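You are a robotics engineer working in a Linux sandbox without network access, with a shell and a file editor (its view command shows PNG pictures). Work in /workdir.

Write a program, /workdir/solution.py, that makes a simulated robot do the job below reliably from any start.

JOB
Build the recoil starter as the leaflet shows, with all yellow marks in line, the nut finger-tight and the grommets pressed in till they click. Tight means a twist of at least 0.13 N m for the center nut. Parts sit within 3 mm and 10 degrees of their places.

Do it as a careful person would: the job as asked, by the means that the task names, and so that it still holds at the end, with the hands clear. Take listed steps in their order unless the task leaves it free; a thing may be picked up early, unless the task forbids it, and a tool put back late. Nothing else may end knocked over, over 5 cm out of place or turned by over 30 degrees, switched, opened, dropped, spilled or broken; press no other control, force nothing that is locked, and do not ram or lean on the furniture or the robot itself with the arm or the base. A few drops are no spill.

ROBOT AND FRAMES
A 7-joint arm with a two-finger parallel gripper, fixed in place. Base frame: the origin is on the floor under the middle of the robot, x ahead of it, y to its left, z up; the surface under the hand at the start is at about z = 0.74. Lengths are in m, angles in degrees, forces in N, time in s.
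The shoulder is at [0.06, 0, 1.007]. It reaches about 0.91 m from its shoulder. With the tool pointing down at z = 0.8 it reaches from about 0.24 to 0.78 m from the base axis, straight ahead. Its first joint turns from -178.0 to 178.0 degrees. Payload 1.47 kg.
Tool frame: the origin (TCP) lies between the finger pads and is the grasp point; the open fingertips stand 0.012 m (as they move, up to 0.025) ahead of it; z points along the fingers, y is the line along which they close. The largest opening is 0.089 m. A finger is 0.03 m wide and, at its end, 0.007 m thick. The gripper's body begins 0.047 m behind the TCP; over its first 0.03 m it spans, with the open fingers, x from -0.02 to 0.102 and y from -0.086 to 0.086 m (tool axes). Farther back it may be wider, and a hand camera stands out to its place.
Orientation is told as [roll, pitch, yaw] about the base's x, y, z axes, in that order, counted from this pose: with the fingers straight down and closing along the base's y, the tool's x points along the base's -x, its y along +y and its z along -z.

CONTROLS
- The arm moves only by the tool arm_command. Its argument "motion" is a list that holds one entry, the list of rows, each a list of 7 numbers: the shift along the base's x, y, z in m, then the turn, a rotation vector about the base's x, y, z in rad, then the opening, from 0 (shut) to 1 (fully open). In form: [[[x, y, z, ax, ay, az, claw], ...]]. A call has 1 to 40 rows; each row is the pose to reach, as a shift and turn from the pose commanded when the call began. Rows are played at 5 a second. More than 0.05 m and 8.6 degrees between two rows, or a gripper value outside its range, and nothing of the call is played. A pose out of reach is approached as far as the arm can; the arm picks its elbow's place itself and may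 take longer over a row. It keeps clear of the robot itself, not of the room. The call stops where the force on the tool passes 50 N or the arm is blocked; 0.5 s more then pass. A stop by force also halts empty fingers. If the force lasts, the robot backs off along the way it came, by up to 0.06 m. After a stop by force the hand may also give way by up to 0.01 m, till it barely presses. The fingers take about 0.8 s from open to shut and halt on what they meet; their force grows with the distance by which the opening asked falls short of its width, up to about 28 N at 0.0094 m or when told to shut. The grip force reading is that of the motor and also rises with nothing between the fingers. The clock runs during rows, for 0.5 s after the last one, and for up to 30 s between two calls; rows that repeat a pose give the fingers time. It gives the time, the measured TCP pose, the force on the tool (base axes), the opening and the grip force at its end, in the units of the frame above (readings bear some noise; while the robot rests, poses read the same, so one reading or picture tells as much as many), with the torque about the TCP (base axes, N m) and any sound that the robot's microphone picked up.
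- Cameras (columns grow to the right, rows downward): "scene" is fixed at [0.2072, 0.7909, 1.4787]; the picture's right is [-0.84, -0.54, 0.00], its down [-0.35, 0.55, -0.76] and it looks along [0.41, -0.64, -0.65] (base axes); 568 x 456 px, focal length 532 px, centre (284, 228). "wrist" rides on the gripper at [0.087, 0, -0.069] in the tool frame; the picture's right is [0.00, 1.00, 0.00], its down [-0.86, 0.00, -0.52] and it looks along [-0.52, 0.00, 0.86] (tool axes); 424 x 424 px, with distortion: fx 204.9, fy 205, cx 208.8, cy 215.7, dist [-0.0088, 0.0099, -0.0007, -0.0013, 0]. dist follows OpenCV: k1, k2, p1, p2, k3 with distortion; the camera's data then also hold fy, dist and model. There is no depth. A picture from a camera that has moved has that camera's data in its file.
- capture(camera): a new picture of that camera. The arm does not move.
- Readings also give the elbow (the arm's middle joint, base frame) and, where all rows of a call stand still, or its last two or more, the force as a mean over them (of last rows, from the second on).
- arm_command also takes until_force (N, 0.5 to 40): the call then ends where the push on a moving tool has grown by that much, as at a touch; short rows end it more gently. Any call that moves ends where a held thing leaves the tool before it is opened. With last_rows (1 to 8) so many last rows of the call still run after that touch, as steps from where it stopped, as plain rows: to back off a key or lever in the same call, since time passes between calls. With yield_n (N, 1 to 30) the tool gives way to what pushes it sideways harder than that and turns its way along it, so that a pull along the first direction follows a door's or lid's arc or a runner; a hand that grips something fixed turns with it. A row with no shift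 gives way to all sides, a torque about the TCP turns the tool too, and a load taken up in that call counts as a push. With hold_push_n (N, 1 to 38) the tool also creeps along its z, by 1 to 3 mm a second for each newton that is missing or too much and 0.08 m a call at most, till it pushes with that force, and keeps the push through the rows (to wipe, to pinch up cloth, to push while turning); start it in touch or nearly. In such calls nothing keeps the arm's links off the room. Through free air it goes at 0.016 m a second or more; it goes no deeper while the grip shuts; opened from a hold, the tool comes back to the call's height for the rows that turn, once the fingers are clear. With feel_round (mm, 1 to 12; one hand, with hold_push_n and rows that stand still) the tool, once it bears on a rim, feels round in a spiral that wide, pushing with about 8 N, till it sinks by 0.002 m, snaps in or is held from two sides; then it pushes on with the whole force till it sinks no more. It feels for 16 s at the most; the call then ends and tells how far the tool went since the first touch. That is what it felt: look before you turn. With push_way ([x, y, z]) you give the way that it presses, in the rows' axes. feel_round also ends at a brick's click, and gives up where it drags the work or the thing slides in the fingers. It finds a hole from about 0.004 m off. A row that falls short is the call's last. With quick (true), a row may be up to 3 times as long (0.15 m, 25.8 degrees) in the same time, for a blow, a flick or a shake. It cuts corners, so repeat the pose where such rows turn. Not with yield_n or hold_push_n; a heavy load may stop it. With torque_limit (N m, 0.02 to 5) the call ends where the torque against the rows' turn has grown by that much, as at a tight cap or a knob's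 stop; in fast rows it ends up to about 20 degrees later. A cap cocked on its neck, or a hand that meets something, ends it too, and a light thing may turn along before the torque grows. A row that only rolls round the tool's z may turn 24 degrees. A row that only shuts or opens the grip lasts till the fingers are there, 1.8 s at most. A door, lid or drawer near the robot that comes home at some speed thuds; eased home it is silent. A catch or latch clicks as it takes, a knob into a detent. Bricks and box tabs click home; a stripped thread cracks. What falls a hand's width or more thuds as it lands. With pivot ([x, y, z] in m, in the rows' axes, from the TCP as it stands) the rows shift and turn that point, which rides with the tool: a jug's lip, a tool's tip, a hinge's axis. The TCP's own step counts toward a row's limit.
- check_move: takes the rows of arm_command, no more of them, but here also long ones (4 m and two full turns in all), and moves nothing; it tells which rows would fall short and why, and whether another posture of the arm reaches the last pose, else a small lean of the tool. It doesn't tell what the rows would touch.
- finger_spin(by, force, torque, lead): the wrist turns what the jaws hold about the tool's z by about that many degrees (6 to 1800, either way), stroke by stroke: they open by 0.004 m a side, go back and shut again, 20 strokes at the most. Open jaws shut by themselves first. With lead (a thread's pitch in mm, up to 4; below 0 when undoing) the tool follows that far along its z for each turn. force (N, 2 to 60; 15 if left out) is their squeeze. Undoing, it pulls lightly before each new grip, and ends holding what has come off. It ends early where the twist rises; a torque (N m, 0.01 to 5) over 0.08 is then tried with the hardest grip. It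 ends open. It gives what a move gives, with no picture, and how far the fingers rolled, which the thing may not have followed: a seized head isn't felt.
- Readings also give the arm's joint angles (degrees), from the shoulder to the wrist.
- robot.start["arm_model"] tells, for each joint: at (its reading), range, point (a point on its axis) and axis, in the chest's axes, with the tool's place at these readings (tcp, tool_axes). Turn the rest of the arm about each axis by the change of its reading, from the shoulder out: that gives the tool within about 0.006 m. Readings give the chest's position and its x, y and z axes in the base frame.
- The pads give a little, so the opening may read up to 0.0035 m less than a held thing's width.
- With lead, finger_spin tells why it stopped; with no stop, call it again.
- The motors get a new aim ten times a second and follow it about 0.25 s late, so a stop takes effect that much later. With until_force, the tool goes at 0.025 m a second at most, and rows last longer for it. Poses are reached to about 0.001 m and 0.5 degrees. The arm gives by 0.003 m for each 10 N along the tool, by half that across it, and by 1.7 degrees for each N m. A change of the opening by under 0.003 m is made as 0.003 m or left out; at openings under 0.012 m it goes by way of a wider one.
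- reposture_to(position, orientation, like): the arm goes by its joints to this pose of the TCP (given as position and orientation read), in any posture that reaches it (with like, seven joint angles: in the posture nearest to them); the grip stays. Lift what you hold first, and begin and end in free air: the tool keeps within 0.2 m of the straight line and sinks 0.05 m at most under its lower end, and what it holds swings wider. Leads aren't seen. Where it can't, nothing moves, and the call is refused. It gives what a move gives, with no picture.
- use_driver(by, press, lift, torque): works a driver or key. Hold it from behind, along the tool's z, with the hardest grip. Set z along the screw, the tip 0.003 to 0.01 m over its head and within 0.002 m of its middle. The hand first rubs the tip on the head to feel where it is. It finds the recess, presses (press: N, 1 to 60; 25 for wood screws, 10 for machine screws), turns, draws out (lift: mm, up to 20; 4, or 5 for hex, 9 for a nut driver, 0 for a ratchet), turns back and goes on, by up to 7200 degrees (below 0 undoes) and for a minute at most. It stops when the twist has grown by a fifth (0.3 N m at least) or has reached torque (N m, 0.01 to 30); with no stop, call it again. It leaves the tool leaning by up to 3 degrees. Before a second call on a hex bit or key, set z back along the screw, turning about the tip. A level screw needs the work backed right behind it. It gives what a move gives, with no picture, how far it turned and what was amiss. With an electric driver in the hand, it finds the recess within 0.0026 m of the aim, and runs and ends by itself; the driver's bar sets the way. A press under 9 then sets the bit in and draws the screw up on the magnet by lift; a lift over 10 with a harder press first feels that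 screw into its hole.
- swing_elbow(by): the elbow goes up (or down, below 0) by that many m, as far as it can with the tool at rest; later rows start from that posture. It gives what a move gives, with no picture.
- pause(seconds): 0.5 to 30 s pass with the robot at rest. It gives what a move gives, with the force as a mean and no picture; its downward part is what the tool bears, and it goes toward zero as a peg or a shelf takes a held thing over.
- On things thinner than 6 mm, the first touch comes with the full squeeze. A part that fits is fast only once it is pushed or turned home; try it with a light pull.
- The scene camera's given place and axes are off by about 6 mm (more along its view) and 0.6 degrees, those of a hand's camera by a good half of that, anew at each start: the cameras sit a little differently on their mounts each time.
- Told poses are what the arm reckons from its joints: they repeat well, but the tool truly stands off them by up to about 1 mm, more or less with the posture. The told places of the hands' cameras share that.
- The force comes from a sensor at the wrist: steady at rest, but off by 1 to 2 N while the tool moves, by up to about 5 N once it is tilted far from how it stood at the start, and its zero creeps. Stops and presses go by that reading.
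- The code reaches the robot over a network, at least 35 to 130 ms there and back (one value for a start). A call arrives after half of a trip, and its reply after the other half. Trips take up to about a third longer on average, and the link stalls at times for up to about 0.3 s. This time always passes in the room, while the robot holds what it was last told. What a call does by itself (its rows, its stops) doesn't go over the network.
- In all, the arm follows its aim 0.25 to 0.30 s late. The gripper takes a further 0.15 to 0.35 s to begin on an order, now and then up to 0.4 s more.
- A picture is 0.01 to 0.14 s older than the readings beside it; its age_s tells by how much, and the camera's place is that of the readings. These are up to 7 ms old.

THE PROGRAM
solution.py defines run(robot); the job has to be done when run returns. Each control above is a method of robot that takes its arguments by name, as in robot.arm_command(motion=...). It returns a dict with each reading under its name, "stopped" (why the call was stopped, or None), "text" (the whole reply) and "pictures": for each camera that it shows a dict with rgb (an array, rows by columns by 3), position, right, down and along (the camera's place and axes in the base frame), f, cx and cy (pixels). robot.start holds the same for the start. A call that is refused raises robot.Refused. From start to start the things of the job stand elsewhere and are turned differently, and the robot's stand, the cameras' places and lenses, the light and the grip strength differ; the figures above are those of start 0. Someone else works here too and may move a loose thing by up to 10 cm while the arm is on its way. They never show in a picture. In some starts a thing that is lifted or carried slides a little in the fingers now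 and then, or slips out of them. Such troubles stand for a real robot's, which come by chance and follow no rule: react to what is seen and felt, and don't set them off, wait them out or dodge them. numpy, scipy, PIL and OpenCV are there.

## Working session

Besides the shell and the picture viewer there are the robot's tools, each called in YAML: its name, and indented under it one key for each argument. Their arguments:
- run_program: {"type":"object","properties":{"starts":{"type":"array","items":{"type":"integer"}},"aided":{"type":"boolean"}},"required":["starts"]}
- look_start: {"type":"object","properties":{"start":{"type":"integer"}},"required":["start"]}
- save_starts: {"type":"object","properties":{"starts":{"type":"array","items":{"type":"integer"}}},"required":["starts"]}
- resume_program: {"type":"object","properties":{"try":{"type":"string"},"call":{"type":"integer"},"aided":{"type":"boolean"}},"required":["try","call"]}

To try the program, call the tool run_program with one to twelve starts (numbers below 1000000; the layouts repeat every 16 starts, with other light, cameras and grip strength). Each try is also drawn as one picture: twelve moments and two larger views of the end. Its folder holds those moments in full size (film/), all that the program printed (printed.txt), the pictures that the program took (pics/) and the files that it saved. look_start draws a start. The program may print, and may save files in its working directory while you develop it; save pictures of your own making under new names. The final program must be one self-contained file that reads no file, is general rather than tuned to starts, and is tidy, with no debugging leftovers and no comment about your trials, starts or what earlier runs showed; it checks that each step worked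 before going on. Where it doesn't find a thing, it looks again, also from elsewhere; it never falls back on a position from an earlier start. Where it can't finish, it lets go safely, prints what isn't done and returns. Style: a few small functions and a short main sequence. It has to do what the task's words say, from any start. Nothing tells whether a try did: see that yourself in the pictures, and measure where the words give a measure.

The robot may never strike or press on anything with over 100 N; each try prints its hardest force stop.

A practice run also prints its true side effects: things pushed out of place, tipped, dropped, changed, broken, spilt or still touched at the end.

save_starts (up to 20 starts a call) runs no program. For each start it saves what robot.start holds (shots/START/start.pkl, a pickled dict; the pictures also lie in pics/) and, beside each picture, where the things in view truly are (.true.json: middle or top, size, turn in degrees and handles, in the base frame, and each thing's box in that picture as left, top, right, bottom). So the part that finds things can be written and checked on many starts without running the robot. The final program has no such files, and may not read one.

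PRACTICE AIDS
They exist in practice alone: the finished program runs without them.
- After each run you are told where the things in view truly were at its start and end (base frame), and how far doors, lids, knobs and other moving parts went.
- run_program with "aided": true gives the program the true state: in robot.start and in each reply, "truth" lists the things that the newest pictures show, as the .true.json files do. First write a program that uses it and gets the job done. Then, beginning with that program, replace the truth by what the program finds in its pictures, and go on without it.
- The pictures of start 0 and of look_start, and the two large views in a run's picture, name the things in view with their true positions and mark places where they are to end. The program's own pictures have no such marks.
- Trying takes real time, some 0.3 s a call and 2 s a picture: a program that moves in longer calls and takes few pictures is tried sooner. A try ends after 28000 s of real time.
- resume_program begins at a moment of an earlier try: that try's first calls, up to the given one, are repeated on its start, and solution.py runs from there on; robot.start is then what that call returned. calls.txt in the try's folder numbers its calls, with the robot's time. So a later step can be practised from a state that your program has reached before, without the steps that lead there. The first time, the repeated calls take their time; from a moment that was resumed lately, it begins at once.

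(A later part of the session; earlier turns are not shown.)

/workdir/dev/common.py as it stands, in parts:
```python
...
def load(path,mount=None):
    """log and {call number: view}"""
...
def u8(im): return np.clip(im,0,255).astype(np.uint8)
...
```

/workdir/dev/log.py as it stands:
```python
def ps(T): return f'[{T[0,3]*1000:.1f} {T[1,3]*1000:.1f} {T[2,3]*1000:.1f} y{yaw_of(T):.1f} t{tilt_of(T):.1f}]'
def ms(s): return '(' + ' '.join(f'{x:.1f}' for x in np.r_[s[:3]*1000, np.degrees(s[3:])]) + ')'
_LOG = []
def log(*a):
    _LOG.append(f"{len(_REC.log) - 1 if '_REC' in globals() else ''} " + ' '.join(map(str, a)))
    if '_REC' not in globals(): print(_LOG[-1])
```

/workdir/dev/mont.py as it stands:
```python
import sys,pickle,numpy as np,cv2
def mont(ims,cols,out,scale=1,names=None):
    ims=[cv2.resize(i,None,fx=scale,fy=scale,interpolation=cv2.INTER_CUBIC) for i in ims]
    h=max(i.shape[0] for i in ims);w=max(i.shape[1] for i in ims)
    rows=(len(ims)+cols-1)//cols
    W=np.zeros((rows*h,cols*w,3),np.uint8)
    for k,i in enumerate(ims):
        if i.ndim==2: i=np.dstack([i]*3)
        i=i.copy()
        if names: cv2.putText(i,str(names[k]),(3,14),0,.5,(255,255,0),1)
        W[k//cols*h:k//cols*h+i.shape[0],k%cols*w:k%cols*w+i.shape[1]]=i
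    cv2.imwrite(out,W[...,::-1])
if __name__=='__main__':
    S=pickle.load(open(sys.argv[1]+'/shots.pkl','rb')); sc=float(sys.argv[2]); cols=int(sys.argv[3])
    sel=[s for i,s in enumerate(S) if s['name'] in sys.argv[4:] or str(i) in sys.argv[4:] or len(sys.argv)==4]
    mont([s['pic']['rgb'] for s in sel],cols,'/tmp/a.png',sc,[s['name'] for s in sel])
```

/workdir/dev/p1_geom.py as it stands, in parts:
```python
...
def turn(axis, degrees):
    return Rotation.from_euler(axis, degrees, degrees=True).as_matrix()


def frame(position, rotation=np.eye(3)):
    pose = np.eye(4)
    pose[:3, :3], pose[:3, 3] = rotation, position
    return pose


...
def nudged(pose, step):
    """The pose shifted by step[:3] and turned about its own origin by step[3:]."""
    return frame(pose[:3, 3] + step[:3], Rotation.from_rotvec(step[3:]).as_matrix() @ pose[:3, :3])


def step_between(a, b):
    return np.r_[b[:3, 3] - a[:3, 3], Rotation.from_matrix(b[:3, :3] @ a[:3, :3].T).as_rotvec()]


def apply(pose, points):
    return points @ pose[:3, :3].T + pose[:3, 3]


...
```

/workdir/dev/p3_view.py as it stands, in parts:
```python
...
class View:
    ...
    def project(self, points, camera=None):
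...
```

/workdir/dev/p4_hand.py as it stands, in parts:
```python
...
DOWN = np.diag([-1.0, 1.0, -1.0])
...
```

```bash
cd /workdir && ls runs | head -50; for s in 38 39 40; do echo "--- $s"; grep -n "" runs/008_start$s/notes.txt | sed -n '/friction spring/,/pawl retainer/p' | cut -c1-200 | head -48; done
```

```text
002_start0
003_start0
004_start0
005_start1
006_start0
007_start19
007_start21
007_start22
007_start25
007_start26
007_start28
007_start29
007_start31
008_start33
008_start34
008_start35
008_start36
008_start37
008_start38
008_start39
008_start40
008_start42
008_start44
008_start46
008_start47
--- 38
38:114 == friction spring 194.6 [21, 19, 1, 123, -1, 7, 1]
39:116   seen friction spring [(0.92, '[556.2 499.8 747.5 y-0.0 t0.0]')]
40:118   tri [556.2 499.7 749.8 y0.2 t0.0] 0.73 lean [556.8 499.3 750.1 y1.9 t7.6] 0.84
41:122   grip yaw -15 tilt 1 w 0.0211 (0.1 0.5 0.0 -0.3 -0.2 0.1) moved (0.6 -0.1 0.0 0.0 0.0 -0.0) 0.35
42:125   hand 0.0211 (-1.6 0.2 0.0 0.0 -0.0 0.7) 0.67 (-0.2 0.7 1.8 -0.0 -0.0 0.1) 0.78 (-1.0 0.7 1.1 2.6 2.4 0.0) 0.74
43:127   down (0.2 0.9 3.5 0.2 0.1 0.0) 0.0204 [-0.5, 0.0, 0.4] None
44:129   hand 0.0204 (0.1 -0.1 0.0 0.0 -0.0 0.0) 0.46 (-2.8 -2.0 0.5 -0.0 0.0 -0.1) 0.39 (-0.4 0.1 3.6 6.3 -2.0 -0.1) 0.45
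45:131   down (0.9 0.4 3.4 0.3 -0.0 0.0) 0.0204 [-0.3, 0.1, 0.4] None
46:133   hand 0.0204 (0.1 0.5 0.0 -0.0 -0.0 0.0) 0.29 (-4.2 -1.9 -6.1 -0.0 0.0 0.0) 0.6 (-5.6 -3.5 -8.3 -10.4 -2.0 -0.0) 0.69
47:135   down (0.9 -0.2 6.9 -0.2 0.1 -0.0) 0.0204 [-0.1, 0.1, 0.3] None
48:137   hand 0.0204 (-0.2 -0.1 0.0 0.0 0.0 0.1) 0.56 (-7.0 -3.1 -10.1 -0.0 -0.0 0.2) 0.81 (-6.0 -2.7 -9.0 -1.0 -3.0 0.2) 0.8
49:139   down (-0.4 -0.2 11.4 0.3 -0.0 0.0) 0.0204 [-0.2, 0.2, 0.3] None
50:140 !! the friction spring does not go into its seat [650.5 204.5 862.7 y20.5 t178.6] 0.0204 None
51:145 == friction spring 249.1 [49, 61, -7, 51, 5, 69, 59]
52:147   seen friction spring [(0.87, '[555.4 501.2 745.9 y-0.0 t0.0]')]
53:149   tri [555.3 501.1 748.1 y0.3 t0.0] 0.86 lean [555.8 500.6 748.7 y0.8 t6.1] 0.91
54:153   grip yaw -25 tilt 1 w 0.0216 (0.1 -0.4 0.5 -0.1 -0.0 -0.1) moved (-0.3 -0.2 0.0 0.0 0.0 -0.0) 0.46
55:156   hand 0.0216 (-0.9 -0.1 0.0 -0.0 -0.0 0.4) 0.58 (2.2 1.4 4.2 0.0 -0.0 -0.1) 0.58 (4.4 4.0 6.7 12.6 -2.1 -0.1) 0.87
56:158   down (1.6 0.5 4.3 0.2 -0.0 0.0) 0.0216 [0.4, 0.5, 0.5] None
57:160   hand 0.0216 (-0.1 -0.5 0.0 -0.0 0.0 0.1) 0.46 (-3.1 -1.3 0.6 -0.0 0.0 -0.1) 0.35 (0.5 1.1 4.9 6.5 -3.0 -0.1) 0.4
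58:162   down (0.7 0.1 4.2 0.3 -0.2 0.0) 0.0211 [0.2, 0.2, 0.5] None
59:164   hand 0.0209 (0.7 1.7 0.0 0.0 -0.0 -0.2) 0.39 (-3.4 -1.4 -5.7 0.0 0.0 -0.2) 0.7 (-3.7 -1.6 -5.9 -1.0 0.1 -0.2) 0.7
60:166   down (0.3 0.1 7.9 -0.2 0.1 -0.0) 0.0209 [0.0, 0.5, 0.0] None
61:168   hand 0.0209 (0.0 -0.1 0.0 -0.0 0.0 0.2) 0.54 (-2.3 -1.2 -3.4 0.0 -0.0 -0.1) 0.57 (-2.2 -2.3 -3.3 -13.7 -1.0 -0.0) 0.79
62:170   down (0.1 0.9 7.8 0.3 -0.2 0.0) 0.0209 [-0.6, 0.2, 0.6] None
63:171 !! the friction spring does not go into its seat [642.3 201.0 850.5 y20.6 t178.6] 0.0209 None
64:176 == friction spring 303.8 [50, 61, -8, 51, 7, 69, 67]
65:178   seen friction spring [(0.82, '[555.4 500.1 745.6 y-0.0 t0.0]')]
66:180   tri [555.4 500.1 748.3 y0.3 t0.0] 0.84 lean [556.0 499.6 749.0 y1.1 t5.8] 0.89
67:184   grip yaw -15 tilt 1 w 0.0216 (0.0 0.0 0.1 -0.1 0.2 0.2) moved (-0.2 -0.5 0.0 0.0 0.0 -0.0) 0.4
68:187   hand 0.0216 (-1.0 0.3 0.0 0.0 0.0 0.2) 0.64 (0.2 0.9 1.6 -0.0 -0.0 -0.0) 0.62 (2.6 3.5 4.6 10.6 -1.8 -0.2) 0.77
69:189   down (0.6 -0.1 2.4 0.1 0.0 0.0) 0.0216 [-0.3, 0.4, 0.6] None
70:194   check (-0.3 -0.5 0.3 0.0 0.0 0.3) 0.74
71:194 == pawl retainer 334.0 [24, 14, -4, 131, 6, 4, -5]
--- 39
38:114 == friction spring 181.3 [16, 20, 5, 123, -7, 7, 5]
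39:116   seen friction spring [(0.98, '[555.8 499.2 746.4 y-0.0 t0.0]')]
40:118   tri [555.8 499.3 748.5 y0.3 t0.0] 1.0 lean [556.2 499.1 748.8 y0.5 t3.0] 1.0
41:122   grip yaw -25 tilt 1 w 0.0208 (0.2 0.6 0.3 0.0 -0.0 -0.1) moved (1.1 1.6 0.0 0.0 0.0 -0.0) 0.42
42:125   hand 0.0208 (-0.7 -1.6 0.0 0.0 -0.0 -0.2) 0.52 (2.6 -0.3 4.7 0.0 -0.0 -0.1) 0.79 (2.6 0.1 4.9 2.0 0.9 -0.1) 0.78
43:127   down (0.4 0.3 15.2 -0.1 -0.1 -0.0) 0.0208 [0.0, 0.2, 0.3] None
44:129   hand 0.0208 (-0.2 -0.2 0.0 0.0 -0.0 -0.0) 0.45 (-7.4 -3.0 -10.4 0.0 -0.0 0.3) 0.72 (-6.1 -1.7 -8.7 6.6 -0.0 0.3) 0.91
45:131   down (0.1 -0.2 4.5 0.1 0.2 0.0) 0.0208 [-0.1, 0.0, 0.3] None
46:133   hand 0.0208 (0.1 0.2 0.0 0.0 0.0 -0.4) 0.82 (-1.6 -0.6 -2.3 0.0 0.0 0.0) 0.88 (-3.1 -1.1 -3.7 -0.7 2.8 0.0) 0.91
47:135   down (0.1 -0.0 4.4 -0.1 -0.1 -0.0) 0.0205 [-0.1, -0.1, 0.0] None
48:137   hand 0.0205 (-0.1 -0.1 0.0 0.0 0.0 0.9) 0.77 (-1.9 -0.8 -2.4 -0.0 -0.0 -0.1) 0.86 (-2.4 -0.8 -2.8 1.4 1.8 -0.1) 0.83
49:139   down (-0.0 0.3 4.4 -0.1 -0.2 -0.0) 0.0205 [-0.1, -0.3, 0.2] None
50:140 !! the friction spring does not go into its seat [645.8 201.3 854.4 y19.6 t178.9] 0.0205 None
51:145 == friction spring 233.4 [48, 60, -4, 53, 3, 67, 69]
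52:147   seen friction spring [(0.95, '[556.0 499.1 747.2 y-0.0 t0.0]')]
53:149   tri [556.0 499.1 748.8 y0.3 t0.0] 0.92 lean [556.4 499.1 749.3 y-0.7 t3.6] 0.95
54:153   grip yaw -25 tilt 1 w 0.0205 (-0.1 -0.0 -0.2 0.1 -0.0 -0.2) moved (1.1 1.1 0.0 0.0 0.0 0.0) 0.55
55:156   hand 0.0205 (-0.1 0.2 0.0 0.0 0.0 0.6) 0.32 (2.6 -0.2 4.7 -0.0 0.0 -0.1) 0.74 (1.2 -0.9 3.1 -0.9 2.3 -0.1) 0.75
56:158   down (0.7 0.4 15.5 -0.2 -0.1 -0.1) 0.0205 [-0.2, 0.0, 0.3] None
57:160   hand 0.0205 (-0.0 0.1 0.0 0.0 0.0 0.1) 0.45 (-7.5 -3.2 -10.6 0.0 0.0 0.2) 0.7 (-7.2 -3.8 -10.3 -5.8 -2.2 0.2) 0.66
58:162   down (0.2 -0.5 4.7 0.1 0.3 0.0) 0.0205 [-0.3, 0.2, 0.5] None
59:164   hand 0.0205 (0.0 0.1 0.0 -0.0 -0.0 -0.2) 0.74 (-1.1 -0.4 -1.4 0.0 -0.0 0.1) 0.93 (-2.4 -0.5 -2.5 2.6 3.8 0.1) 0.89
60:166   down (-0.9 -0.1 3.4 -0.2 -0.2 -0.0) 0.0205 [-0.3, -0.1, 0.6] None
61:168   hand 0.0205 (0.0 -0.1 0.0 0.0 0.0 -0.2) 0.82 (-0.0 -0.1 -0.0 -0.0 0.0 -0.2) 0.79 (-2.3 -0.7 -2.3 0.9 5.5 -0.2) 0.92
62:170   down (-1.0 -0.1 15.9 -0.2 -0.1 0.0) 0.0205 [-0.6, 0.1, -0.6] None
63:171 !! the friction spring does not go into its seat [646.8 202.2 856.8 y19.7 t179.1] 0.0205 None
64:176 == friction spring 284.2 [48, 60, -4, 53, 3, 67, 69]
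65:178   seen friction spring [(0.93, '[556.1 498.9 746.6 y-0.0 t0.0]')]
66:180   tri [556.2 498.9 749.0 y0.3 t0.0] 0.91 lean [556.8 498.5 749.6 y0.6 t6.3] 0.97
67:184   grip yaw -35 tilt 1 w 0.0215 (0.2 0.4 -0.0 -0.1 -0.1 -0.1) moved (-0.6 -1.1 0.0 0.0 0.0 -0.0) 0.44
68:187   hand 0.0215 (0.2 0.1 0.0 0.0 0.0 0.2) 0.45 (0.9 2.4 4.2 0.0 0.0 0.0) 0.64 (2.9 3.4 6.4 1.9 -2.4 0.0) 0.67
69:189   down (0.6 0.5 4.4 -0.1 -0.1 0.0) 0.0208 [-0.3, 0.0, 1.0] None
70:191   hand 0.0208 (1.2 1.0 0.0 -0.0 -0.0 0.1) 0.5 (-4.7 -2.0 -8.1 0.0 0.0 0.1) 0.65 (-3.9 -1.7 -7.2 1.0 -1.2 0.1) 0.65
71:193   down (0.7 0.2 6.2 -0.1 0.0 0.0) 0.0208 [-0.6, -0.1, 0.4] None
72:195   hand 0.0208 (0.2 0.3 0.0 -0.0 0.0 0.4) 0.67 (-2.5 -0.9 -3.6 0.0 -0.0 -0.1) 0.74 (-4.1 -1.4 -5.2 0.6 4.6 -0.0) 0.86
73:197   down (-0.0 -0.1 5.9 0.4 -0.1 0.0) 0.0208 [-0.3, 0.3, 0.6] None
74:199   hand 0.0208 (-0.0 -0.2 0.0 -0.0 0.0 -0.7) 0.67 (-2.7 -1.2 -3.6 0.0 -0.0 0.2) 0.81 (-3.8 -1.4 -4.6 1.4 3.2 0.2) 0.89
75:201   down (0.1 -0.2 5.9 -0.1 0.1 -0.0) 0.0208 [-0.8, 0.3, 0.6] None
76:202 !! the friction spring does not go into its seat [643.3 200.7 852.8 y19.5 t178.9] 0.0208 None
77:207 == friction spring 337.3 [49, 60, -7, 51, 5, 68, 78]
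78:209   seen friction spring [(0.92, '[556.6 499.2 746.1 y-0.0 t0.0]')]
79:211   tri [556.5 499.3 748.6 y0.3 t0.0] 0.94 lean [556.9 499.0 748.9 y0.5 t3.8] 1.0
80:215   grip yaw -35 tilt 1 w 0.0205 (0.2 0.2 0.0 0.1 -0.1 -0.3) moved (0.1 -0.7 0.0 0.0 0.0 0.0) 0.54
81:218   hand 0.0205 (-1.4 0.5 0.0 -0.0 0.0 0.0) 0.48 (2.8 2.2 5.9 0.0 0.0 -0.0) 0.78 (2.4 2.4 5.5 2.5 1.4 0.0) 0.78
82:220   down (0.4 0.1 16.5 0.0 -0.1 -0.0) 0.0205 [-0.6, 0.1, -0.1] None
83:222   hand 0.0205 (0.0 -0.0 0.0 0.0 0.0 -0.1) 0.53 (-6.3 -1.3 -9.5 -0.0 0.0 0.1) 0.63 (-6.7 -1.7 -9.9 8.3 -1.3 0.2) 0.91
84:224   down (0.2 0.1 16.1 0.0 -0.1 -0.0) 0.0205 [-0.5, -0.1, 0.6] None
85:226   hand 0.0205 (0.0 0.1 0.0 -0.0 0.0 0.0) 0.46 (-2.4 -1.8 1.4 -0.0 0.0 0.1) 0.53 (2.0 -0.4 5.9 0.9 -6.5 0.1) 0.54
--- 40
39:117 == friction spring 180.1 [21, 19, 0, 123, -1, 7, 1]
40:119   seen friction spring [(0.97, '[555.4 499.8 747.4 y-0.0 t0.0]')]
41:121   tri [555.5 500.0 748.6 y0.2 t0.0] 0.98 lean [555.8 499.9 748.8 y0.3 t2.5] 0.99
42:125   grip yaw -35 tilt 1 w 0.0217 (0.5 -0.1 0.0 0.1 0.1 0.0) moved (0.1 0.3 0.0 0.0 0.0 0.0) 0.56
43:128   hand 0.0217 (-0.3 -0.2 0.0 -0.0 0.0 0.2) 0.5 (3.9 1.4 6.1 -0.0 -0.0 0.1) 0.75 (1.4 0.5 3.4 -0.8 5.6 0.1) 0.79
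44:130   down (0.2 0.5 16.4 0.1 -0.1 -0.0) 0.0217 [0.4, -0.1, 0.1] None
45:132   hand 0.0217 (-0.2 -0.2 0.0 -0.0 -0.0 0.1) 0.51 (-3.8 -1.9 -0.2 0.0 -0.0 -0.1) 0.44 (-0.1 -0.8 3.7 1.2 -5.1 -0.1) 0.49
46:134   down (-0.4 0.0 15.8 0.1 -0.2 -0.0) 0.0209 [0.4, -0.2, 0.0] None
47:136   hand 0.0209 (-0.4 -0.3 0.0 -0.0 0.0 -0.0) 0.55 (5.8 2.1 8.7 -0.0 0.0 0.0) 0.78 (6.6 2.5 9.6 1.5 -1.0 0.0) 0.78
48:137 !! the arm fell short of its goal [635.4 197.5 833.4 y20.6 t178.8] 0.0209 None
```

```bash
cd /workdir && cat > /tmp/a.py <<'E'
exec(open('/workdir/dev/common.py').read())
L,V=load('runs/008_start39')
print(sorted(k for k in V if 114<k<140))
ims=[]
for k in [116,118,122,125,129,133,137]:
    v=V[k]
    c=v.project(apply(v.tool,np.array([0,0,0.02]))) if k>116 else v.project(np.array([.5558,.4992,.752]))
    if k==118: c=v.project(np.array([.5558,.4992,.752]))
    im=cv2.getRectSubPix(v.image,(80,80),tuple(map(float,c)))
    ims.append(u8(cv2.resize(im,None,fx=5,fy=5,interpolation=cv2.INTER_CUBIC)*1.5))
L,V=load('runs/008_start40')
for k in [121,125,128,132,136]:
    v=V[k]
    c=v.project(apply(v.tool,np.array([0,0,0.02])))
    if k==121: c=v.project(np.array([.5558,.4992,.752]))
    im=cv2.getRectSubPix(v.image,(80,80),tuple(map(float,c)))
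    ims.append(u8(cv2.resize(im,None,fx=5,fy=5,interpolation=cv2.INTER_CUBIC)*1.5))
mont(ims,4,'/tmp/m.png',1)
L,V=load('runs/008_start39')
for i in range(119,140):
    n,k,r=L[i]
    if n=='arm_command': print(i,len(k['motion'][0]),{a:b for a,b in k.items() if a!='motion'},r['position'],r['stopped'])
E
python3 /tmp/a.py
```

```text
[116, 118, 122, 125, 129, 133, 137]
119 3 {} [0.5559, 0.4989, 0.8006] None
120 8 {'until_force': 5} [0.5561, 0.4993, 0.7746] None
121 3 {} [0.5565, 0.4997, 0.7757] None
123 6 {} [0.5561, 0.4993, 0.7901] None
124 19 {} [0.6407, 0.1982, 0.8531] None
126 4 {} [0.6379, 0.1989, 0.8399] None
127 9 {'until_force': 5} [0.6387, 0.1988, 0.8258] stopped in row 5: the force on the tool changed by as much as was asked; the commanded pose now lies on the row's line, as far along as the tool got
128 6 {} [0.6383, 0.1987, 0.8436] None
130 4 {} [0.6456, 0.2011, 0.8502] None
131 9 {'until_force': 5} [0.6458, 0.2013, 0.8256] stopped in row 7: the force on the tool changed by as much as was asked; the commanded pose now lies on the row's line, as far along as the tool got
132 8 {} [0.6456, 0.2014, 0.8546] None
134 3 {} [0.6453, 0.2012, 0.8503] None
135 9 {'until_force': 5} [0.6457, 0.2013, 0.8255] stopped in row 8: the force on the tool changed by as much as was asked; the commanded pose now lies on the row's line, as far along as the tool got
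136 8 {} [0.6461, 0.2013, 0.8545] None
138 3 {} [0.6459, 0.2013, 0.8506] None
139 9 {'until_force': 5} [0.6457, 0.2017, 0.8255] stopped in row 8: the force on the tool changed by as much as was asked; the commanded pose now lies on the row's line, as far along as the tool got
```

View /tmp/m.png

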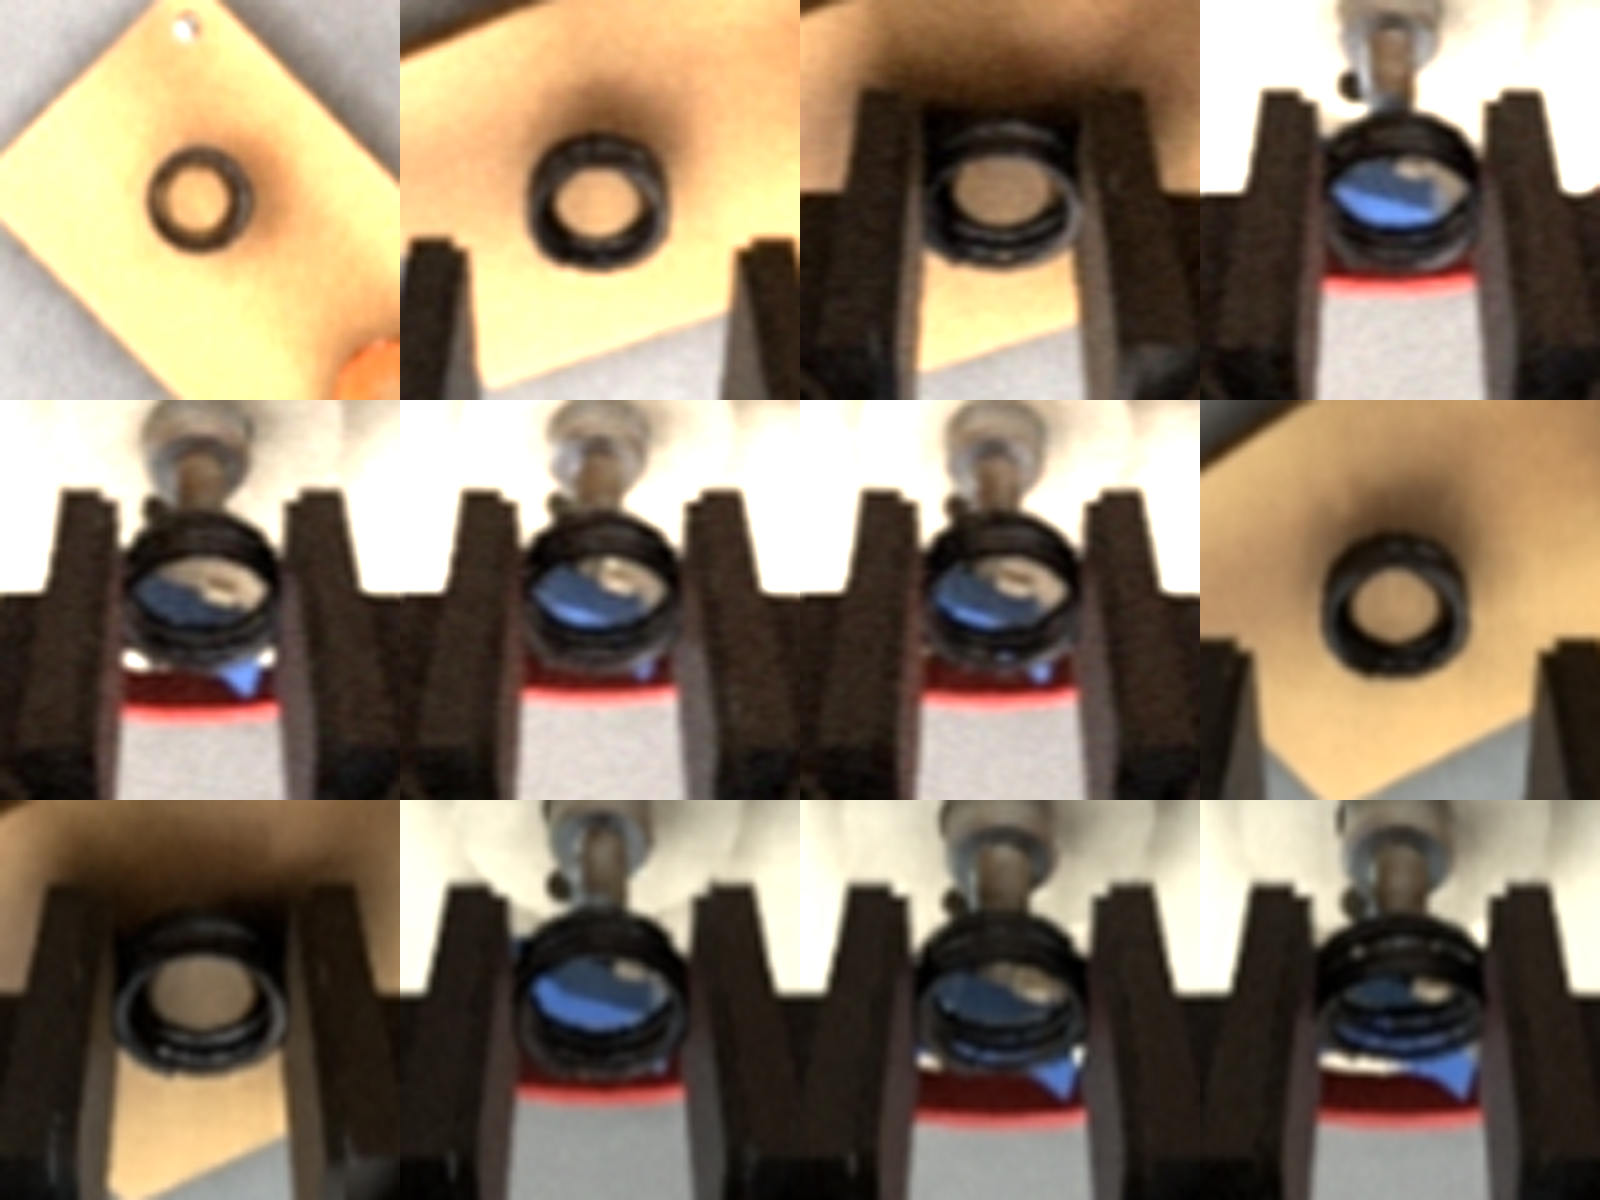

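```bash
cd /workdir && for s in 44 47; do echo "--- $s"; cat runs/008_start$s/notes.txt | sed -n '/copper washer/,/center nut/p' | cut -c1-170 | head -24; done; grep -A8 "== copper" runs/008_start3[358]/notes.txt | cut -c1-190 | cut -d- -f2-
```

```text
--- 44
163 == copper washer 250.9 [18, 14, 1, 131, 1, 4, -1]
165   seen copper washer [(0.99, '[556.0 443.9 747.4 y-0.0 t0.0]')]
167   tri [556.1 444.0 757.7 y0.3 t0.0] 0.73 lean [556.2 444.0 758.5 y0.4 t8.7] 0.73
171   grip yaw 2 tilt 0 w 0.0101 (0.4 0.5 1.9 0.0 -0.1 -0.0) moved (-0.0 -0.5 0.0 0.0 0.0 0.0) 0.76
171 !! the copper washer was missed [556.5 444.5 783.2 y1.8 t179.9] 0.0101 None
174 == copper washer 267.8 [45, 48, -5, 72, 4, 60, 38]
176   seen copper washer [(0.97, '[555.2 442.9 746.7 y-0.0 t0.0]')]
178   tri [555.5 442.8 757.2 y0.3 t0.0] 0.7 lean [555.5 443.1 758.4 y1.3 t8.6] 0.76
182   grip yaw 102 tilt 0 w 0.0101 (0.2 0.8 2.2 0.1 -0.1 0.1) moved (0.6 0.0 0.0 0.0 0.0 0.1) 0.54
182 !! the copper washer was missed [555.7 443.6 783.1 y101.9 t179.9] 0.0101 None
185 == copper washer 284.4 [29, 50, 20, 72, -17, 61, -51]
187   seen copper washer [(0.97, '[552.2 441.0 748.5 y-0.0 t0.0]')]
189   tri [552.2 441.0 756.8 y0.3 t0.0] 0.81 lean [552.3 441.2 757.9 y-0.4 t6.9] 0.84
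193   grip yaw 52 tilt 0 w 0.0101 (0.8 0.5 2.7 0.2 -0.2 0.0) moved (0.5 -0.7 0.0 0.0 0.0 0.0) 0.84
193 !! the copper washer was missed [553.0 441.5 783.2 y51.9 t179.7] 0.0101 None
196 == copper washer 300.5 [37, 48, 8, 73, -6, 60, -7]
198   seen copper washer [(0.98, '[552.6 441.0 747.9 y-0.0 t0.0]')]
200   tri [552.5 441.1 756.3 y0.4 t0.0] 0.74 lean [552.6 440.9 757.1 y1.7 t8.2] 0.8
204   grip yaw -38 tilt 0 w 0.0109 (0.4 -1.6 1.3 -0.4 0.0 0.1) moved (-2.1 -0.7 0.0 0.0 0.0 -0.0) 0.26
204 !! the copper washer was missed [552.9 439.5 781.3 y-38.1 t179.6] 0.0109 None
207 == copper washer 317.1 [52, 48, -15, 74, 12, 59, 74]
209   seen copper washer [(0.95, '[557.3 427.8 738.9 y0.0 t0.0]')]
211   tri [557.2 428.3 749.1 y0.3 t0.0] 0.72 lean [557.3 428.4 749.4 y1.7 t2.5] 0.72
213 !! something is in the way of the fingers at the copper washer [557.2 428.8 780.6 y80.9 t179.7] 0.0325 None
--- 47
162 == copper washer 252.8 [22, 14, -2, 131, 2, 4, -2]
164   seen copper washer []
166   seen copper washer []
174   seen copper washer []
176   seen copper washer []
186   seen copper washer []
198   seen copper washer []
200   seen copper washer []
200 !! no loose copper washer was found [519.5 181.6 851.1 y21.5 t149.0] 0.0888 None
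201 == copper washer 302.9 [33, 5, -8, 148, 18, -4, -15]
209   seen copper washer []
211   seen copper washer []
213   seen copper washer [(0.66, '[558.3 458.3 738.6 y0.0 t0.0]')]
215   tri [558.0 457.7 752.2 y0.1 t0.0] 0.54 lean [557.9 457.3 752.5 y-1.5 t27.6] 0.73
217 !! something is in the way of the fingers at the copper washer [562.6 463.0 780.7 y51.7 t179.9] 0.0316 None
220 == copper washer 329.4 [45, 53, -4, 63, 4, 64, -11]
222   seen copper washer [(0.62, '[558.3 458.2 732.7 y0.0 t0.0]')]
224   tri [558.0 457.8 752.3 y0.0 t0.0] 0.48 lean [558.4 457.1 751.8 y6.2 t27.7] 0.72
226 !! something is in the way of the fingers at the copper washer [554.3 464.3 780.4 y120.4 t179.7] 0.032 None
229 == copper washer 343.0 [35, 53, 14, 65, -12, 64, -71]
231   seen copper washer [(0.7, '[558.2 458.1 735.4 y0.0 t0.0]')]
233   tri [557.9 457.4 751.7 y0.2 t0.0] 0.51 lean [558.1 457.1 752.8 y-1.8 t23.7] 0.7
235 !! something is in the way of the fingers at the copper washer [556.5 464.8 780.6 y100.1 t179.8] 0.0324 None
238 == copper washer 359.7 [41, 52, 4, 65, -4, 62, -55]
runs/008_start33/notes.txt:163 == copper washer 256.2 [20, 14, 0, 131, 0, 4, 0]
165   seen copper washer [(0.99, '[554.8 444.7 748.6 y-0.0 t0.0]')]
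167   tri [554.9 444.9 756.8 y0.3 t0.0] 0.74 lean [555.1 444.8 757.6 y0.8 t6.4] 0.8
171   grip yaw -8 tilt 0 w 0.0216 (-0.2 -0.1 -0.3 0.2 0.2 0.3) moved (-0.5 0.1 0.0 0.0 0.0 0.0) 0.79
174   hand 0.0216 (-0.0 -0.3 0.0 -0.0 0.0 -0.4) 0.71 (-2.0 -0.9 -2.4 -0.0 0.0 0.1) 0.76 (-3.0 -1.2 -3.5 -0.4 1.4 0.1) 0.76
176   down (0.2 -0.1 1.9 0.2 -0.0 0.0) 0.0216 [0.1, 0.2, 1.1] None
181   check (0.6 -0.1 0.4 0.0 0.0 -0.0) 0.74
181 == center nut 282.5 [25, 14, -5, 131, 8, 5, -6]
183   seen center nut [(0.7, '[554.8 389.4 745.2 y4.0 t0.0]')]
-
8, 4, 6]
151   seen copper washer [(0.99, '[555.2 444.8 750.3 y-0.0 t0.0]')]
153   tri [555.2 445.1 757.5 y0.3 t0.0] 0.77 lean [555.2 445.1 757.3 y0.2 t1.5] 0.86
157   grip yaw 2 tilt 0 w 0.0221 (0.3 0.2 0.2 -0.1 0.3 0.0) moved (-0.0 -0.0 0.0 0.0 0.0 0.1) 0.82
160   hand 0.0221 (-0.0 0.2 0.0 0.0 0.0 0.3) 0.7 (-2.2 -0.6 -2.7 -0.0 0.0 0.2) 0.76 (-3.9 -1.1 -4.5 0.7 3.2 0.2) 0.76
162   down (0.3 0.2 0.8 -0.0 -0.0 -0.0) 0.0221 [-0.3, -0.1, 0.6] None
167   check (0.7 0.2 0.2 0.0 0.0 -0.1) 0.72
167 == center nut 261.6 [17, 14, 2, 131, -1, 4, 1]
169   seen center nut [(1.0, '[557.7 402.4 747.2 y5.6 t0.0]')]
-
3, 131, 5, 4, -4]
214   seen copper washer [(0.82, '[554.9 444.4 746.2 y-0.0 t0.0]')]
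216   tri [555.1 444.9 756.3 y0.4 t0.0] 0.65 lean [555.2 444.9 756.9 y0.6 t5.9] 0.76
220   grip yaw -8 tilt 0 w 0.0216 (0.2 0.1 0.2 0.2 0.1 -0.0) moved (-0.5 0.3 0.0 0.0 0.0 0.1) 0.72
223   hand 0.0216 (-0.1 -0.1 0.0 -0.0 0.0 -0.1) 0.87 (0.5 0.1 0.6 -0.0 0.0 0.1) 0.81 (-0.6 -0.1 -0.5 1.9 1.7 0.1) 0.83
225   down (-0.1 -0.2 1.1 -0.1 -0.1 -0.0) 0.0216 [-0.7, 0.4, 0.2] None
230   check (0.3 0.1 -0.1 0.0 0.0 0.1) 0.65
230 == center nut 389.9 [28, 14, -8, 131, 10, 4, -8]
232   seen center nut [(0.9, '[551.2 406.8 748.0 y3.0 t0.0]')]
```

```bash
cd /workdir && cat > /tmp/a.py <<'E'
exec(open('/workdir/dev/common.py').read())
ims=[]
def crop(v,p,h=40,k=5,g=1.2):
    c=v.project(np.array(p))
    return u8(cv2.resize(cv2.getRectSubPix(v.image,(2*h,2*h),tuple(map(float,c))),None,fx=k,fy=k,interpolation=cv2.INTER_CUBIC)*g)
L,V=load('runs/008_start44')
for k in [165,167,171,178,182,204,209,211]: ims.append(crop(V[k],[.555,.44,.755]))
for i in list(range(168,172))+[212,213]:
    n,k,r=L[i]
    if n=='arm_command': print(i,len(k['motion'][0]),{a:b for a,b in k.items() if a!='motion'},r['position'],r['stopped'],r['ft_force'],r['ft_torque'])
L,V=load('runs/008_start47')
for k in [164,213,215,224]: ims.append(crop(V[k],[.558,.458,.755]))
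mont(ims,4,'/tmp/m.png',1)
for i in list(range(216,218)):
    n,k,r=L[i]
    if n=='arm_command': print(i,len(k['motion'][0]),{a:b for a,b in k.items() if a!='motion'},r['position'],r['stopped'],r['ft_force'],r['ft_torque'])
E
python3 /tmp/a.py; python3 - <<'E'
import json,glob
for s in (12,15):
    f=glob.glob(f'/workdir/shots/{s}/pics/*scene*.true.json')[0]
    T=json.load(open(f)); T=T['things'] if isinstance(T,dict) else T
    for t in T:
        if s==15 or 'washer' in t['name']: print(s,{k:v for k,v in t.items() if k not in('box',)})
E
```

```text
168 3 {} [0.556, 0.4438, 0.8064] None [0.3, 0.2, -0.3] [-0.04, 0.03, 0.0]
169 8 {'until_force': 5} [0.5561, 0.4437, 0.7814] None [0.1, 0.2, -0.1] [-0.04, 0.0, 0.0]
170 3 {} [0.5565, 0.4445, 0.7832] None [0.7, 0.7, 3.2] [0.0, -0.01, 0.0]
212 3 {} [0.5568, 0.4287, 0.7965] None [0.4, -0.2, -0.2] [0.02, 0.04, -0.01]
213 7 {'until_force': 5} [0.5572, 0.4288, 0.7806] stopped in row 6: the force on the tool changed by as much as was asked; the commanded pose now lies on the row's line, as far along as the tool got [-0.6, -0.5, 1.1] [-0.04, 0.08, 0.02]
216 8 {} [0.5634, 0.4638, 0.8009] None [-0.6, 0.4, -0.3] [-0.05, -0.1, 0.0]
217 7 {'until_force': 5} [0.5626, 0.463, 0.7807] stopped in row 7: the force on the tool changed by as much as was asked; the commanded pose now lies on the row's line, as far along as the tool got [-0.6, -0.3, 0.3] [-0.03, 0.0, -0.02]
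12 {'name': 'copper washer', 'centre': [0.555, 0.445, 0.757], 'size': [0.022, 0.022, 0.002], 'yaw': -90.0, 'tilt': 0, 'foot_top_z': [0.756, 0.758]}
15 {'name': 'spring cassette', 'centre': [0.712, 0.003, 0.75], 'size': [0.056, 0.065, 0.02], 'yaw': -79.0, 'tilt': 0, 'foot_top_z': [0.74, 0.76]}
15 {'name': 'rope pulley', 'centre': [0.698, 0.415, 0.752], 'size': [0.124, 0.124, 0.025], 'yaw': -112.0, 'tilt': 0, 'foot_top_z': [0.74, 0.765]}
15 {'name': 'starter pawl', 'centre': [0.524, 0.068, 0.745], 'size': [0.015, 0.036, 0.01], 'yaw': -96.0, 'tilt': 0, 'foot_top_z': [0.74, 0.751]}
15 {'name': 'starter pawl', 'centre': [0.639, 0.031, 0.745], 'size': [0.015, 0.036, 0.01], 'yaw': -110.0, 'tilt': 0, 'foot_top_z': [0.74, 0.751]}
15 {'name': 'starter pawl', 'centre': [0.655, -0.055, 0.745], 'size': [0.015, 0.036, 0.01], 'yaw': -85.0, 'tilt': 0, 'foot_top_z': [0.74, 0.751]}
15 {'name': 'friction spring', 'centre': [0.555, 0.5, 0.752], 'size': [0.022, 0.022, 0.009], 'yaw': -90.0, 'tilt': 0, 'foot_top_z': [0.748, 0.757]}
15 {'name': 'pawl retainer', 'centre': [0.717, -0.14, 0.745], 'size': [0.088, 0.088, 0.011], 'yaw': -87.0, 'tilt': 0, 'foot_top_z': [0.74, 0.751]}
15 {'name': 'copper washer', 'centre': [0.558, 0.458, 0.753], 'size': [0.022, 0.022, 0.002], 'yaw': -94.0, 'tilt': 23, 'foot_top_z': [0.748, 0.759]}
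15 {'name': 'center nut', 'centre': [0.555, 0.39, 0.754], 'size': [0.017, 0.02, 0.012], 'yaw': -90.0, 'tilt': 0, 'foot_top_z': [0.748, 0.76]}
15 {'name': 'mounting grommet', 'centre': [0.535, 0.005, 0.755], 'size': [0.019, 0.019, 0.019], 'yaw': -90.0, 'tilt': 0, 'foot_top_z': [0.746, 0.764]}
15 {'name': 'mounting grommet', 'centre': [0.535, -0.045, 0.755], 'size': [0.019, 0.019, 0.019], 'yaw': -90.0, 'tilt': 0, 'foot_top_z': [0.746, 0.764]}
15 {'name': 'mounting grommet', 'centre': [0.535, -0.095, 0.755], 'size': [0.019, 0.019, 0.019], 'yaw': -90.0, 'tilt': 0, 'foot_top_z': [0.746, 0.764]}
```

View /tmp/m.png

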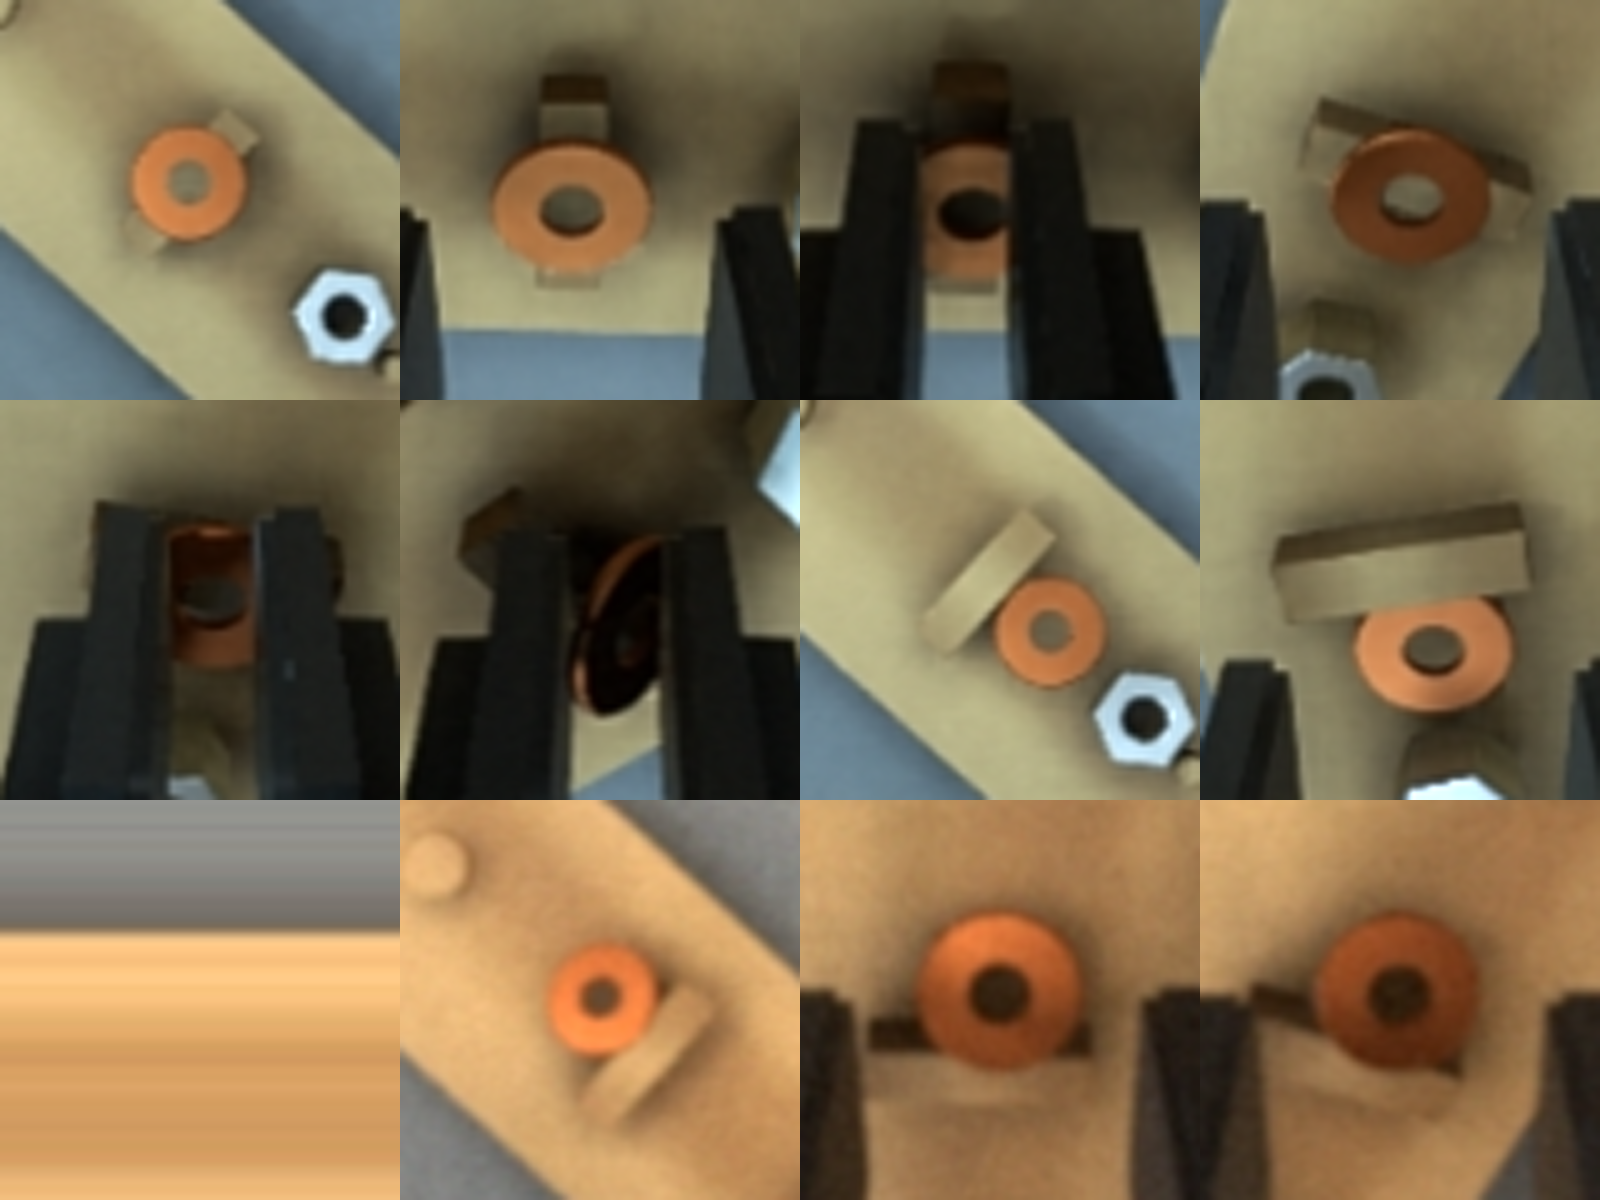

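```bash
cd /workdir && cat > /tmp/a.py <<'E'
exec(open('/workdir/dev/common.py').read())
L=pickle.load(open('runs/008_start33/log.pkl','rb'))
P=lambda r: frame(r["position"], turn("xyz", r["orientation"]) @ DOWN)
cmd=P(L[0][2]); prev=cmd
for i,(n,k,r) in enumerate(L[1:110],1):
    if n=='capture': continue
    if n=='arm_command':
        row=np.array(k['motion'][0][-1][:6]); cmd=nudged(cmd,row)
        o={a:b for a,b in k.items() if a!='motion'}
        if i>20: print(i,len(k['motion'][0]),ms(row),'err',ms(step_between(cmd,P(r))),list(o),(r['stopped'] or '')[:30])
        if r['stopped'] or 'hold_push_n' in o: cmd=P(r)
    else: cmd=P(r); print(i,n)
E
python3 /tmp/a.py
```

```text
1 reposture_to
17 reposture_to
22 7 (26.0 -211.0 0.1 -0.0 0.0 -24.1) err (-0.2 0.2 -0.3 0.1 0.1 0.3) [] 
24 6 (111.1 46.6 -92.7 0.1 2.9 5.1) err (-0.4 0.8 -0.6 0.1 0.0 -0.1) [] 
26 9 (37.1 0.6 -56.7 4.3 30.8 -15.8) err (-0.7 0.8 0.1 0.1 0.1 0.4) [] 
28 3 (0.0 0.0 0.0 0.0 0.0 0.0) err (-0.7 0.7 0.2 0.1 0.1 0.4) [] 
29 3 (0.0 0.0 0.0 0.0 0.0 0.0) err (-0.7 0.7 0.1 0.1 0.1 -0.1) [] 
30 6 (0.0 0.0 30.0 -0.0 -0.0 0.0) err (-0.7 0.9 -0.2 0.1 -0.0 -0.1) [] 
31 8 (-38.1 -0.6 26.6 -4.3 -30.9 15.9) err (-0.5 0.5 -0.0 -0.0 -0.1 0.2) [] 
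33 4 (45.9 -35.6 -0.0 0.0 0.0 -3.1) err (-0.4 0.9 0.2 -0.1 0.0 0.1) [] 
35 9 (38.4 -0.9 -56.9 1.8 30.9 -1.1) err (-0.6 0.7 0.2 0.2 0.1 -0.0) [] 
37 3 (-0.0 -0.1 -4.6 -0.0 -0.0 -0.1) err (-0.1 0.4 -0.2 0.2 0.2 0.0) [] 
38 7 (-0.1 0.1 -24.9 -0.0 -0.0 0.0) err (-0.6 0.7 -0.2 0.3 0.3 0.0) ['until_force'] 
39 3 (0.0 0.0 0.0 0.0 0.0 0.0) err (-0.5 0.3 0.2 0.0 0.1 0.0) [] 
41 6 (0.0 0.0 15.0 0.0 -0.0 0.0) err (-0.6 0.7 -0.5 0.1 0.1 0.0) [] 
42 17 (-123.6 233.5 70.0 -0.1 -0.0 3.8) err (-1.0 0.8 -0.1 0.2 -0.1 0.1) [] 
44 3 (0.1 -0.1 -8.0 -0.0 0.0 0.5) err (-0.7 1.1 0.3 0.2 -0.1 0.1) [] 
45 16 (0.0 -0.1 -69.1 -0.0 0.0 -0.0) err (-0.9 0.8 3.1 0.3 -0.2 0.1) ['until_force'] stopped in row 15: the force o
46 3 (0.0 0.0 0.0 0.0 0.0 0.0) err (0.0 -0.1 0.0 0.0 0.0 0.0) [] 
47 6 (0.0 0.0 30.0 -0.0 -0.0 0.0) err (-0.3 -0.4 -0.1 0.0 0.0 0.0) [] 
49 9 (-35.9 -12.3 65.4 5.2 -30.5 18.4) err (-0.1 -0.7 0.2 -0.0 0.1 0.1) [] 
51 8 (40.6 232.5 -20.1 0.0 -0.0 16.7) err (0.1 -0.5 -0.2 -0.1 0.4 0.2) [] 
53 6 (33.1 26.3 -39.4 -9.9 13.7 0.1) err (0.2 -0.4 -0.1 -0.1 -0.1 -0.0) [] 
55 3 (-0.3 -0.1 -4.3 0.0 0.0 0.0) err (0.7 -0.2 0.3 -0.1 -0.1 -0.1) [] 
56 8 (-0.2 -0.0 -25.1 0.0 0.0 0.0) err (0.1 -0.4 -0.2 -0.2 -0.2 -0.1) ['until_force'] 
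57 3 (0.0 0.0 0.0 0.0 0.0 0.0) err (0.1 -0.4 -0.2 -0.2 -0.2 -0.1) [] 
59 6 (0.0 0.0 15.0 0.0 -0.0 -0.0) err (0.3 -0.3 0.3 -0.2 -0.2 -0.1) [] 
60 16 (-32.8 -243.3 69.2 -0.0 -0.1 -3.5) err (0.2 -0.4 -0.2 0.0 0.0 0.1) [] 
62 3 (-0.0 0.0 -7.9 -0.0 -0.0 0.1) err (0.0 0.3 -0.3 0.1 0.1 0.0) [] 
63 14 (0.0 -0.2 -56.6 -0.0 -0.0 -0.0) err (0.7 -0.4 3.2 0.0 0.0 0.1) ['until_force'] stopped in row 13: the force o
64 3 (0.0 0.0 0.0 0.0 0.0 0.0) err (0.0 0.0 -0.1 0.0 0.0 0.0) [] 
65 6 (0.0 0.0 30.0 0.0 0.0 -0.0) err (-0.7 0.1 -0.1 -0.0 0.0 0.0) [] 
67 6 (-41.0 -15.1 36.1 7.5 -15.2 -13.4) err (-0.2 0.2 -0.1 0.1 0.2 0.1) [] 
69 8 (-32.5 -224.5 -20.0 -0.0 -0.0 -23.2) err (0.3 0.0 -0.1 0.4 -0.1 -0.1) [] 
71 8 (37.6 -3.0 -51.3 6.9 30.4 -16.9) err (-0.4 -0.3 0.0 0.1 0.1 0.2) [] 
73 3 (0.0 0.1 -4.1 -0.0 -0.0 -0.5) err (-0.1 -0.3 0.2 0.1 -0.0 0.1) [] 
74 8 (-0.0 0.1 -25.1 -0.0 0.0 -0.0) err (-0.1 -0.4 -0.4 0.1 -0.0 0.2) ['until_force'] 
75 3 (0.0 0.0 0.0 0.0 0.0 0.0) err (-0.1 -0.4 -0.3 0.1 -0.0 0.2) [] 
77 6 (0.0 0.0 15.0 -0.0 0.0 -0.0) err (-0.0 -0.2 -0.1 0.1 -0.0 0.2) [] 
78 17 (-12.4 240.4 41.9 0.0 -0.0 -69.0) err (-0.3 0.2 -0.6 -0.1 -0.1 -0.1) [] 
80 3 (0.1 -0.7 -6.2 0.0 0.0 -1.7) err (-0.4 0.4 -0.5 -0.1 -0.1 0.1) [] 
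81 6 (0.1 -0.1 -15.9 0.0 -0.0 -0.0) err (0.4 0.6 2.1 -0.1 -0.1 0.1) ['until_force'] 
82 3 (0.0 0.0 0.0 0.0 0.0 0.0) err (0.6 0.4 2.0 -0.1 -0.1 0.1) [] 
83 6 (0.0 0.0 30.0 -0.0 0.0 -0.0) err (0.2 0.5 0.1 -0.1 -0.1 0.1) [] 
85 19 (-36.4 -12.7 34.2 -21.4 -29.5 109.9) err (0.1 0.2 0.2 0.1 0.1 -0.0) [] 
87 9 (19.6 -292.9 -19.6 -0.0 -0.1 -32.0) err (-0.2 -0.2 -0.6 0.1 -0.1 -0.0) [] 
89 9 (38.5 -9.0 -50.9 -0.4 31.2 23.8) err (-0.0 1.0 -0.0 0.1 -0.2 -0.0) [] 
91 3 (-0.2 0.1 -4.4 -0.0 0.0 -0.2) err (0.2 0.9 0.7 0.1 -0.2 0.2) [] 
92 8 (-0.0 -0.1 -25.0 -0.0 0.0 -0.1) err (-0.5 0.6 0.6 0.2 -0.1 -0.2) ['until_force'] 
93 3 (0.0 0.0 0.0 0.0 0.0 0.0) err (-0.4 0.5 0.6 0.2 -0.1 -0.2) [] 
95 6 (0.0 0.0 15.0 -0.0 0.0 0.0) err (0.0 0.1 0.3 0.2 -0.1 -0.2) [] 
96 19 (44.3 276.4 42.6 0.0 -0.0 16.6) err (0.0 0.1 -0.1 -0.0 0.2 -0.3) [] 
98 3 (-0.1 0.0 -7.8 0.1 -0.1 -1.1) err (-0.1 0.1 0.5 -0.0 0.2 0.1) [] 
99 6 (0.0 0.0 -16.0 0.0 -0.0 -0.1) err (0.4 0.5 3.6 -0.1 0.2 0.3) ['until_force'] stopped in row 6: the force on
100 3 (0.0 0.0 0.0 0.0 0.0 0.0) err (0.0 0.0 0.0 0.0 0.0 0.0) [] 
101 6 (0.0 0.0 30.0 0.0 -0.0 0.0) err (0.0 0.3 0.0 0.0 0.0 0.0) [] 
103 8 (-37.8 -10.1 34.1 11.5 -29.1 -12.9) err (-0.0 0.0 -0.3 0.1 0.0 -0.1) [] 
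105 6 (-56.9 -134.4 -19.9 -0.0 -0.0 -13.1) err (0.4 0.8 -0.0 0.2 0.1 -0.1) [] 
107 8 (37.7 1.0 -51.4 -3.7 30.8 9.3) err (0.4 -0.2 -0.6 0.3 -0.1 0.1) [] 
109 3 (-0.3 0.1 -4.0 -0.1 0.0 -0.6) err (0.0 0.5 -0.4 -0.0 0.2 0.2) [] 
```

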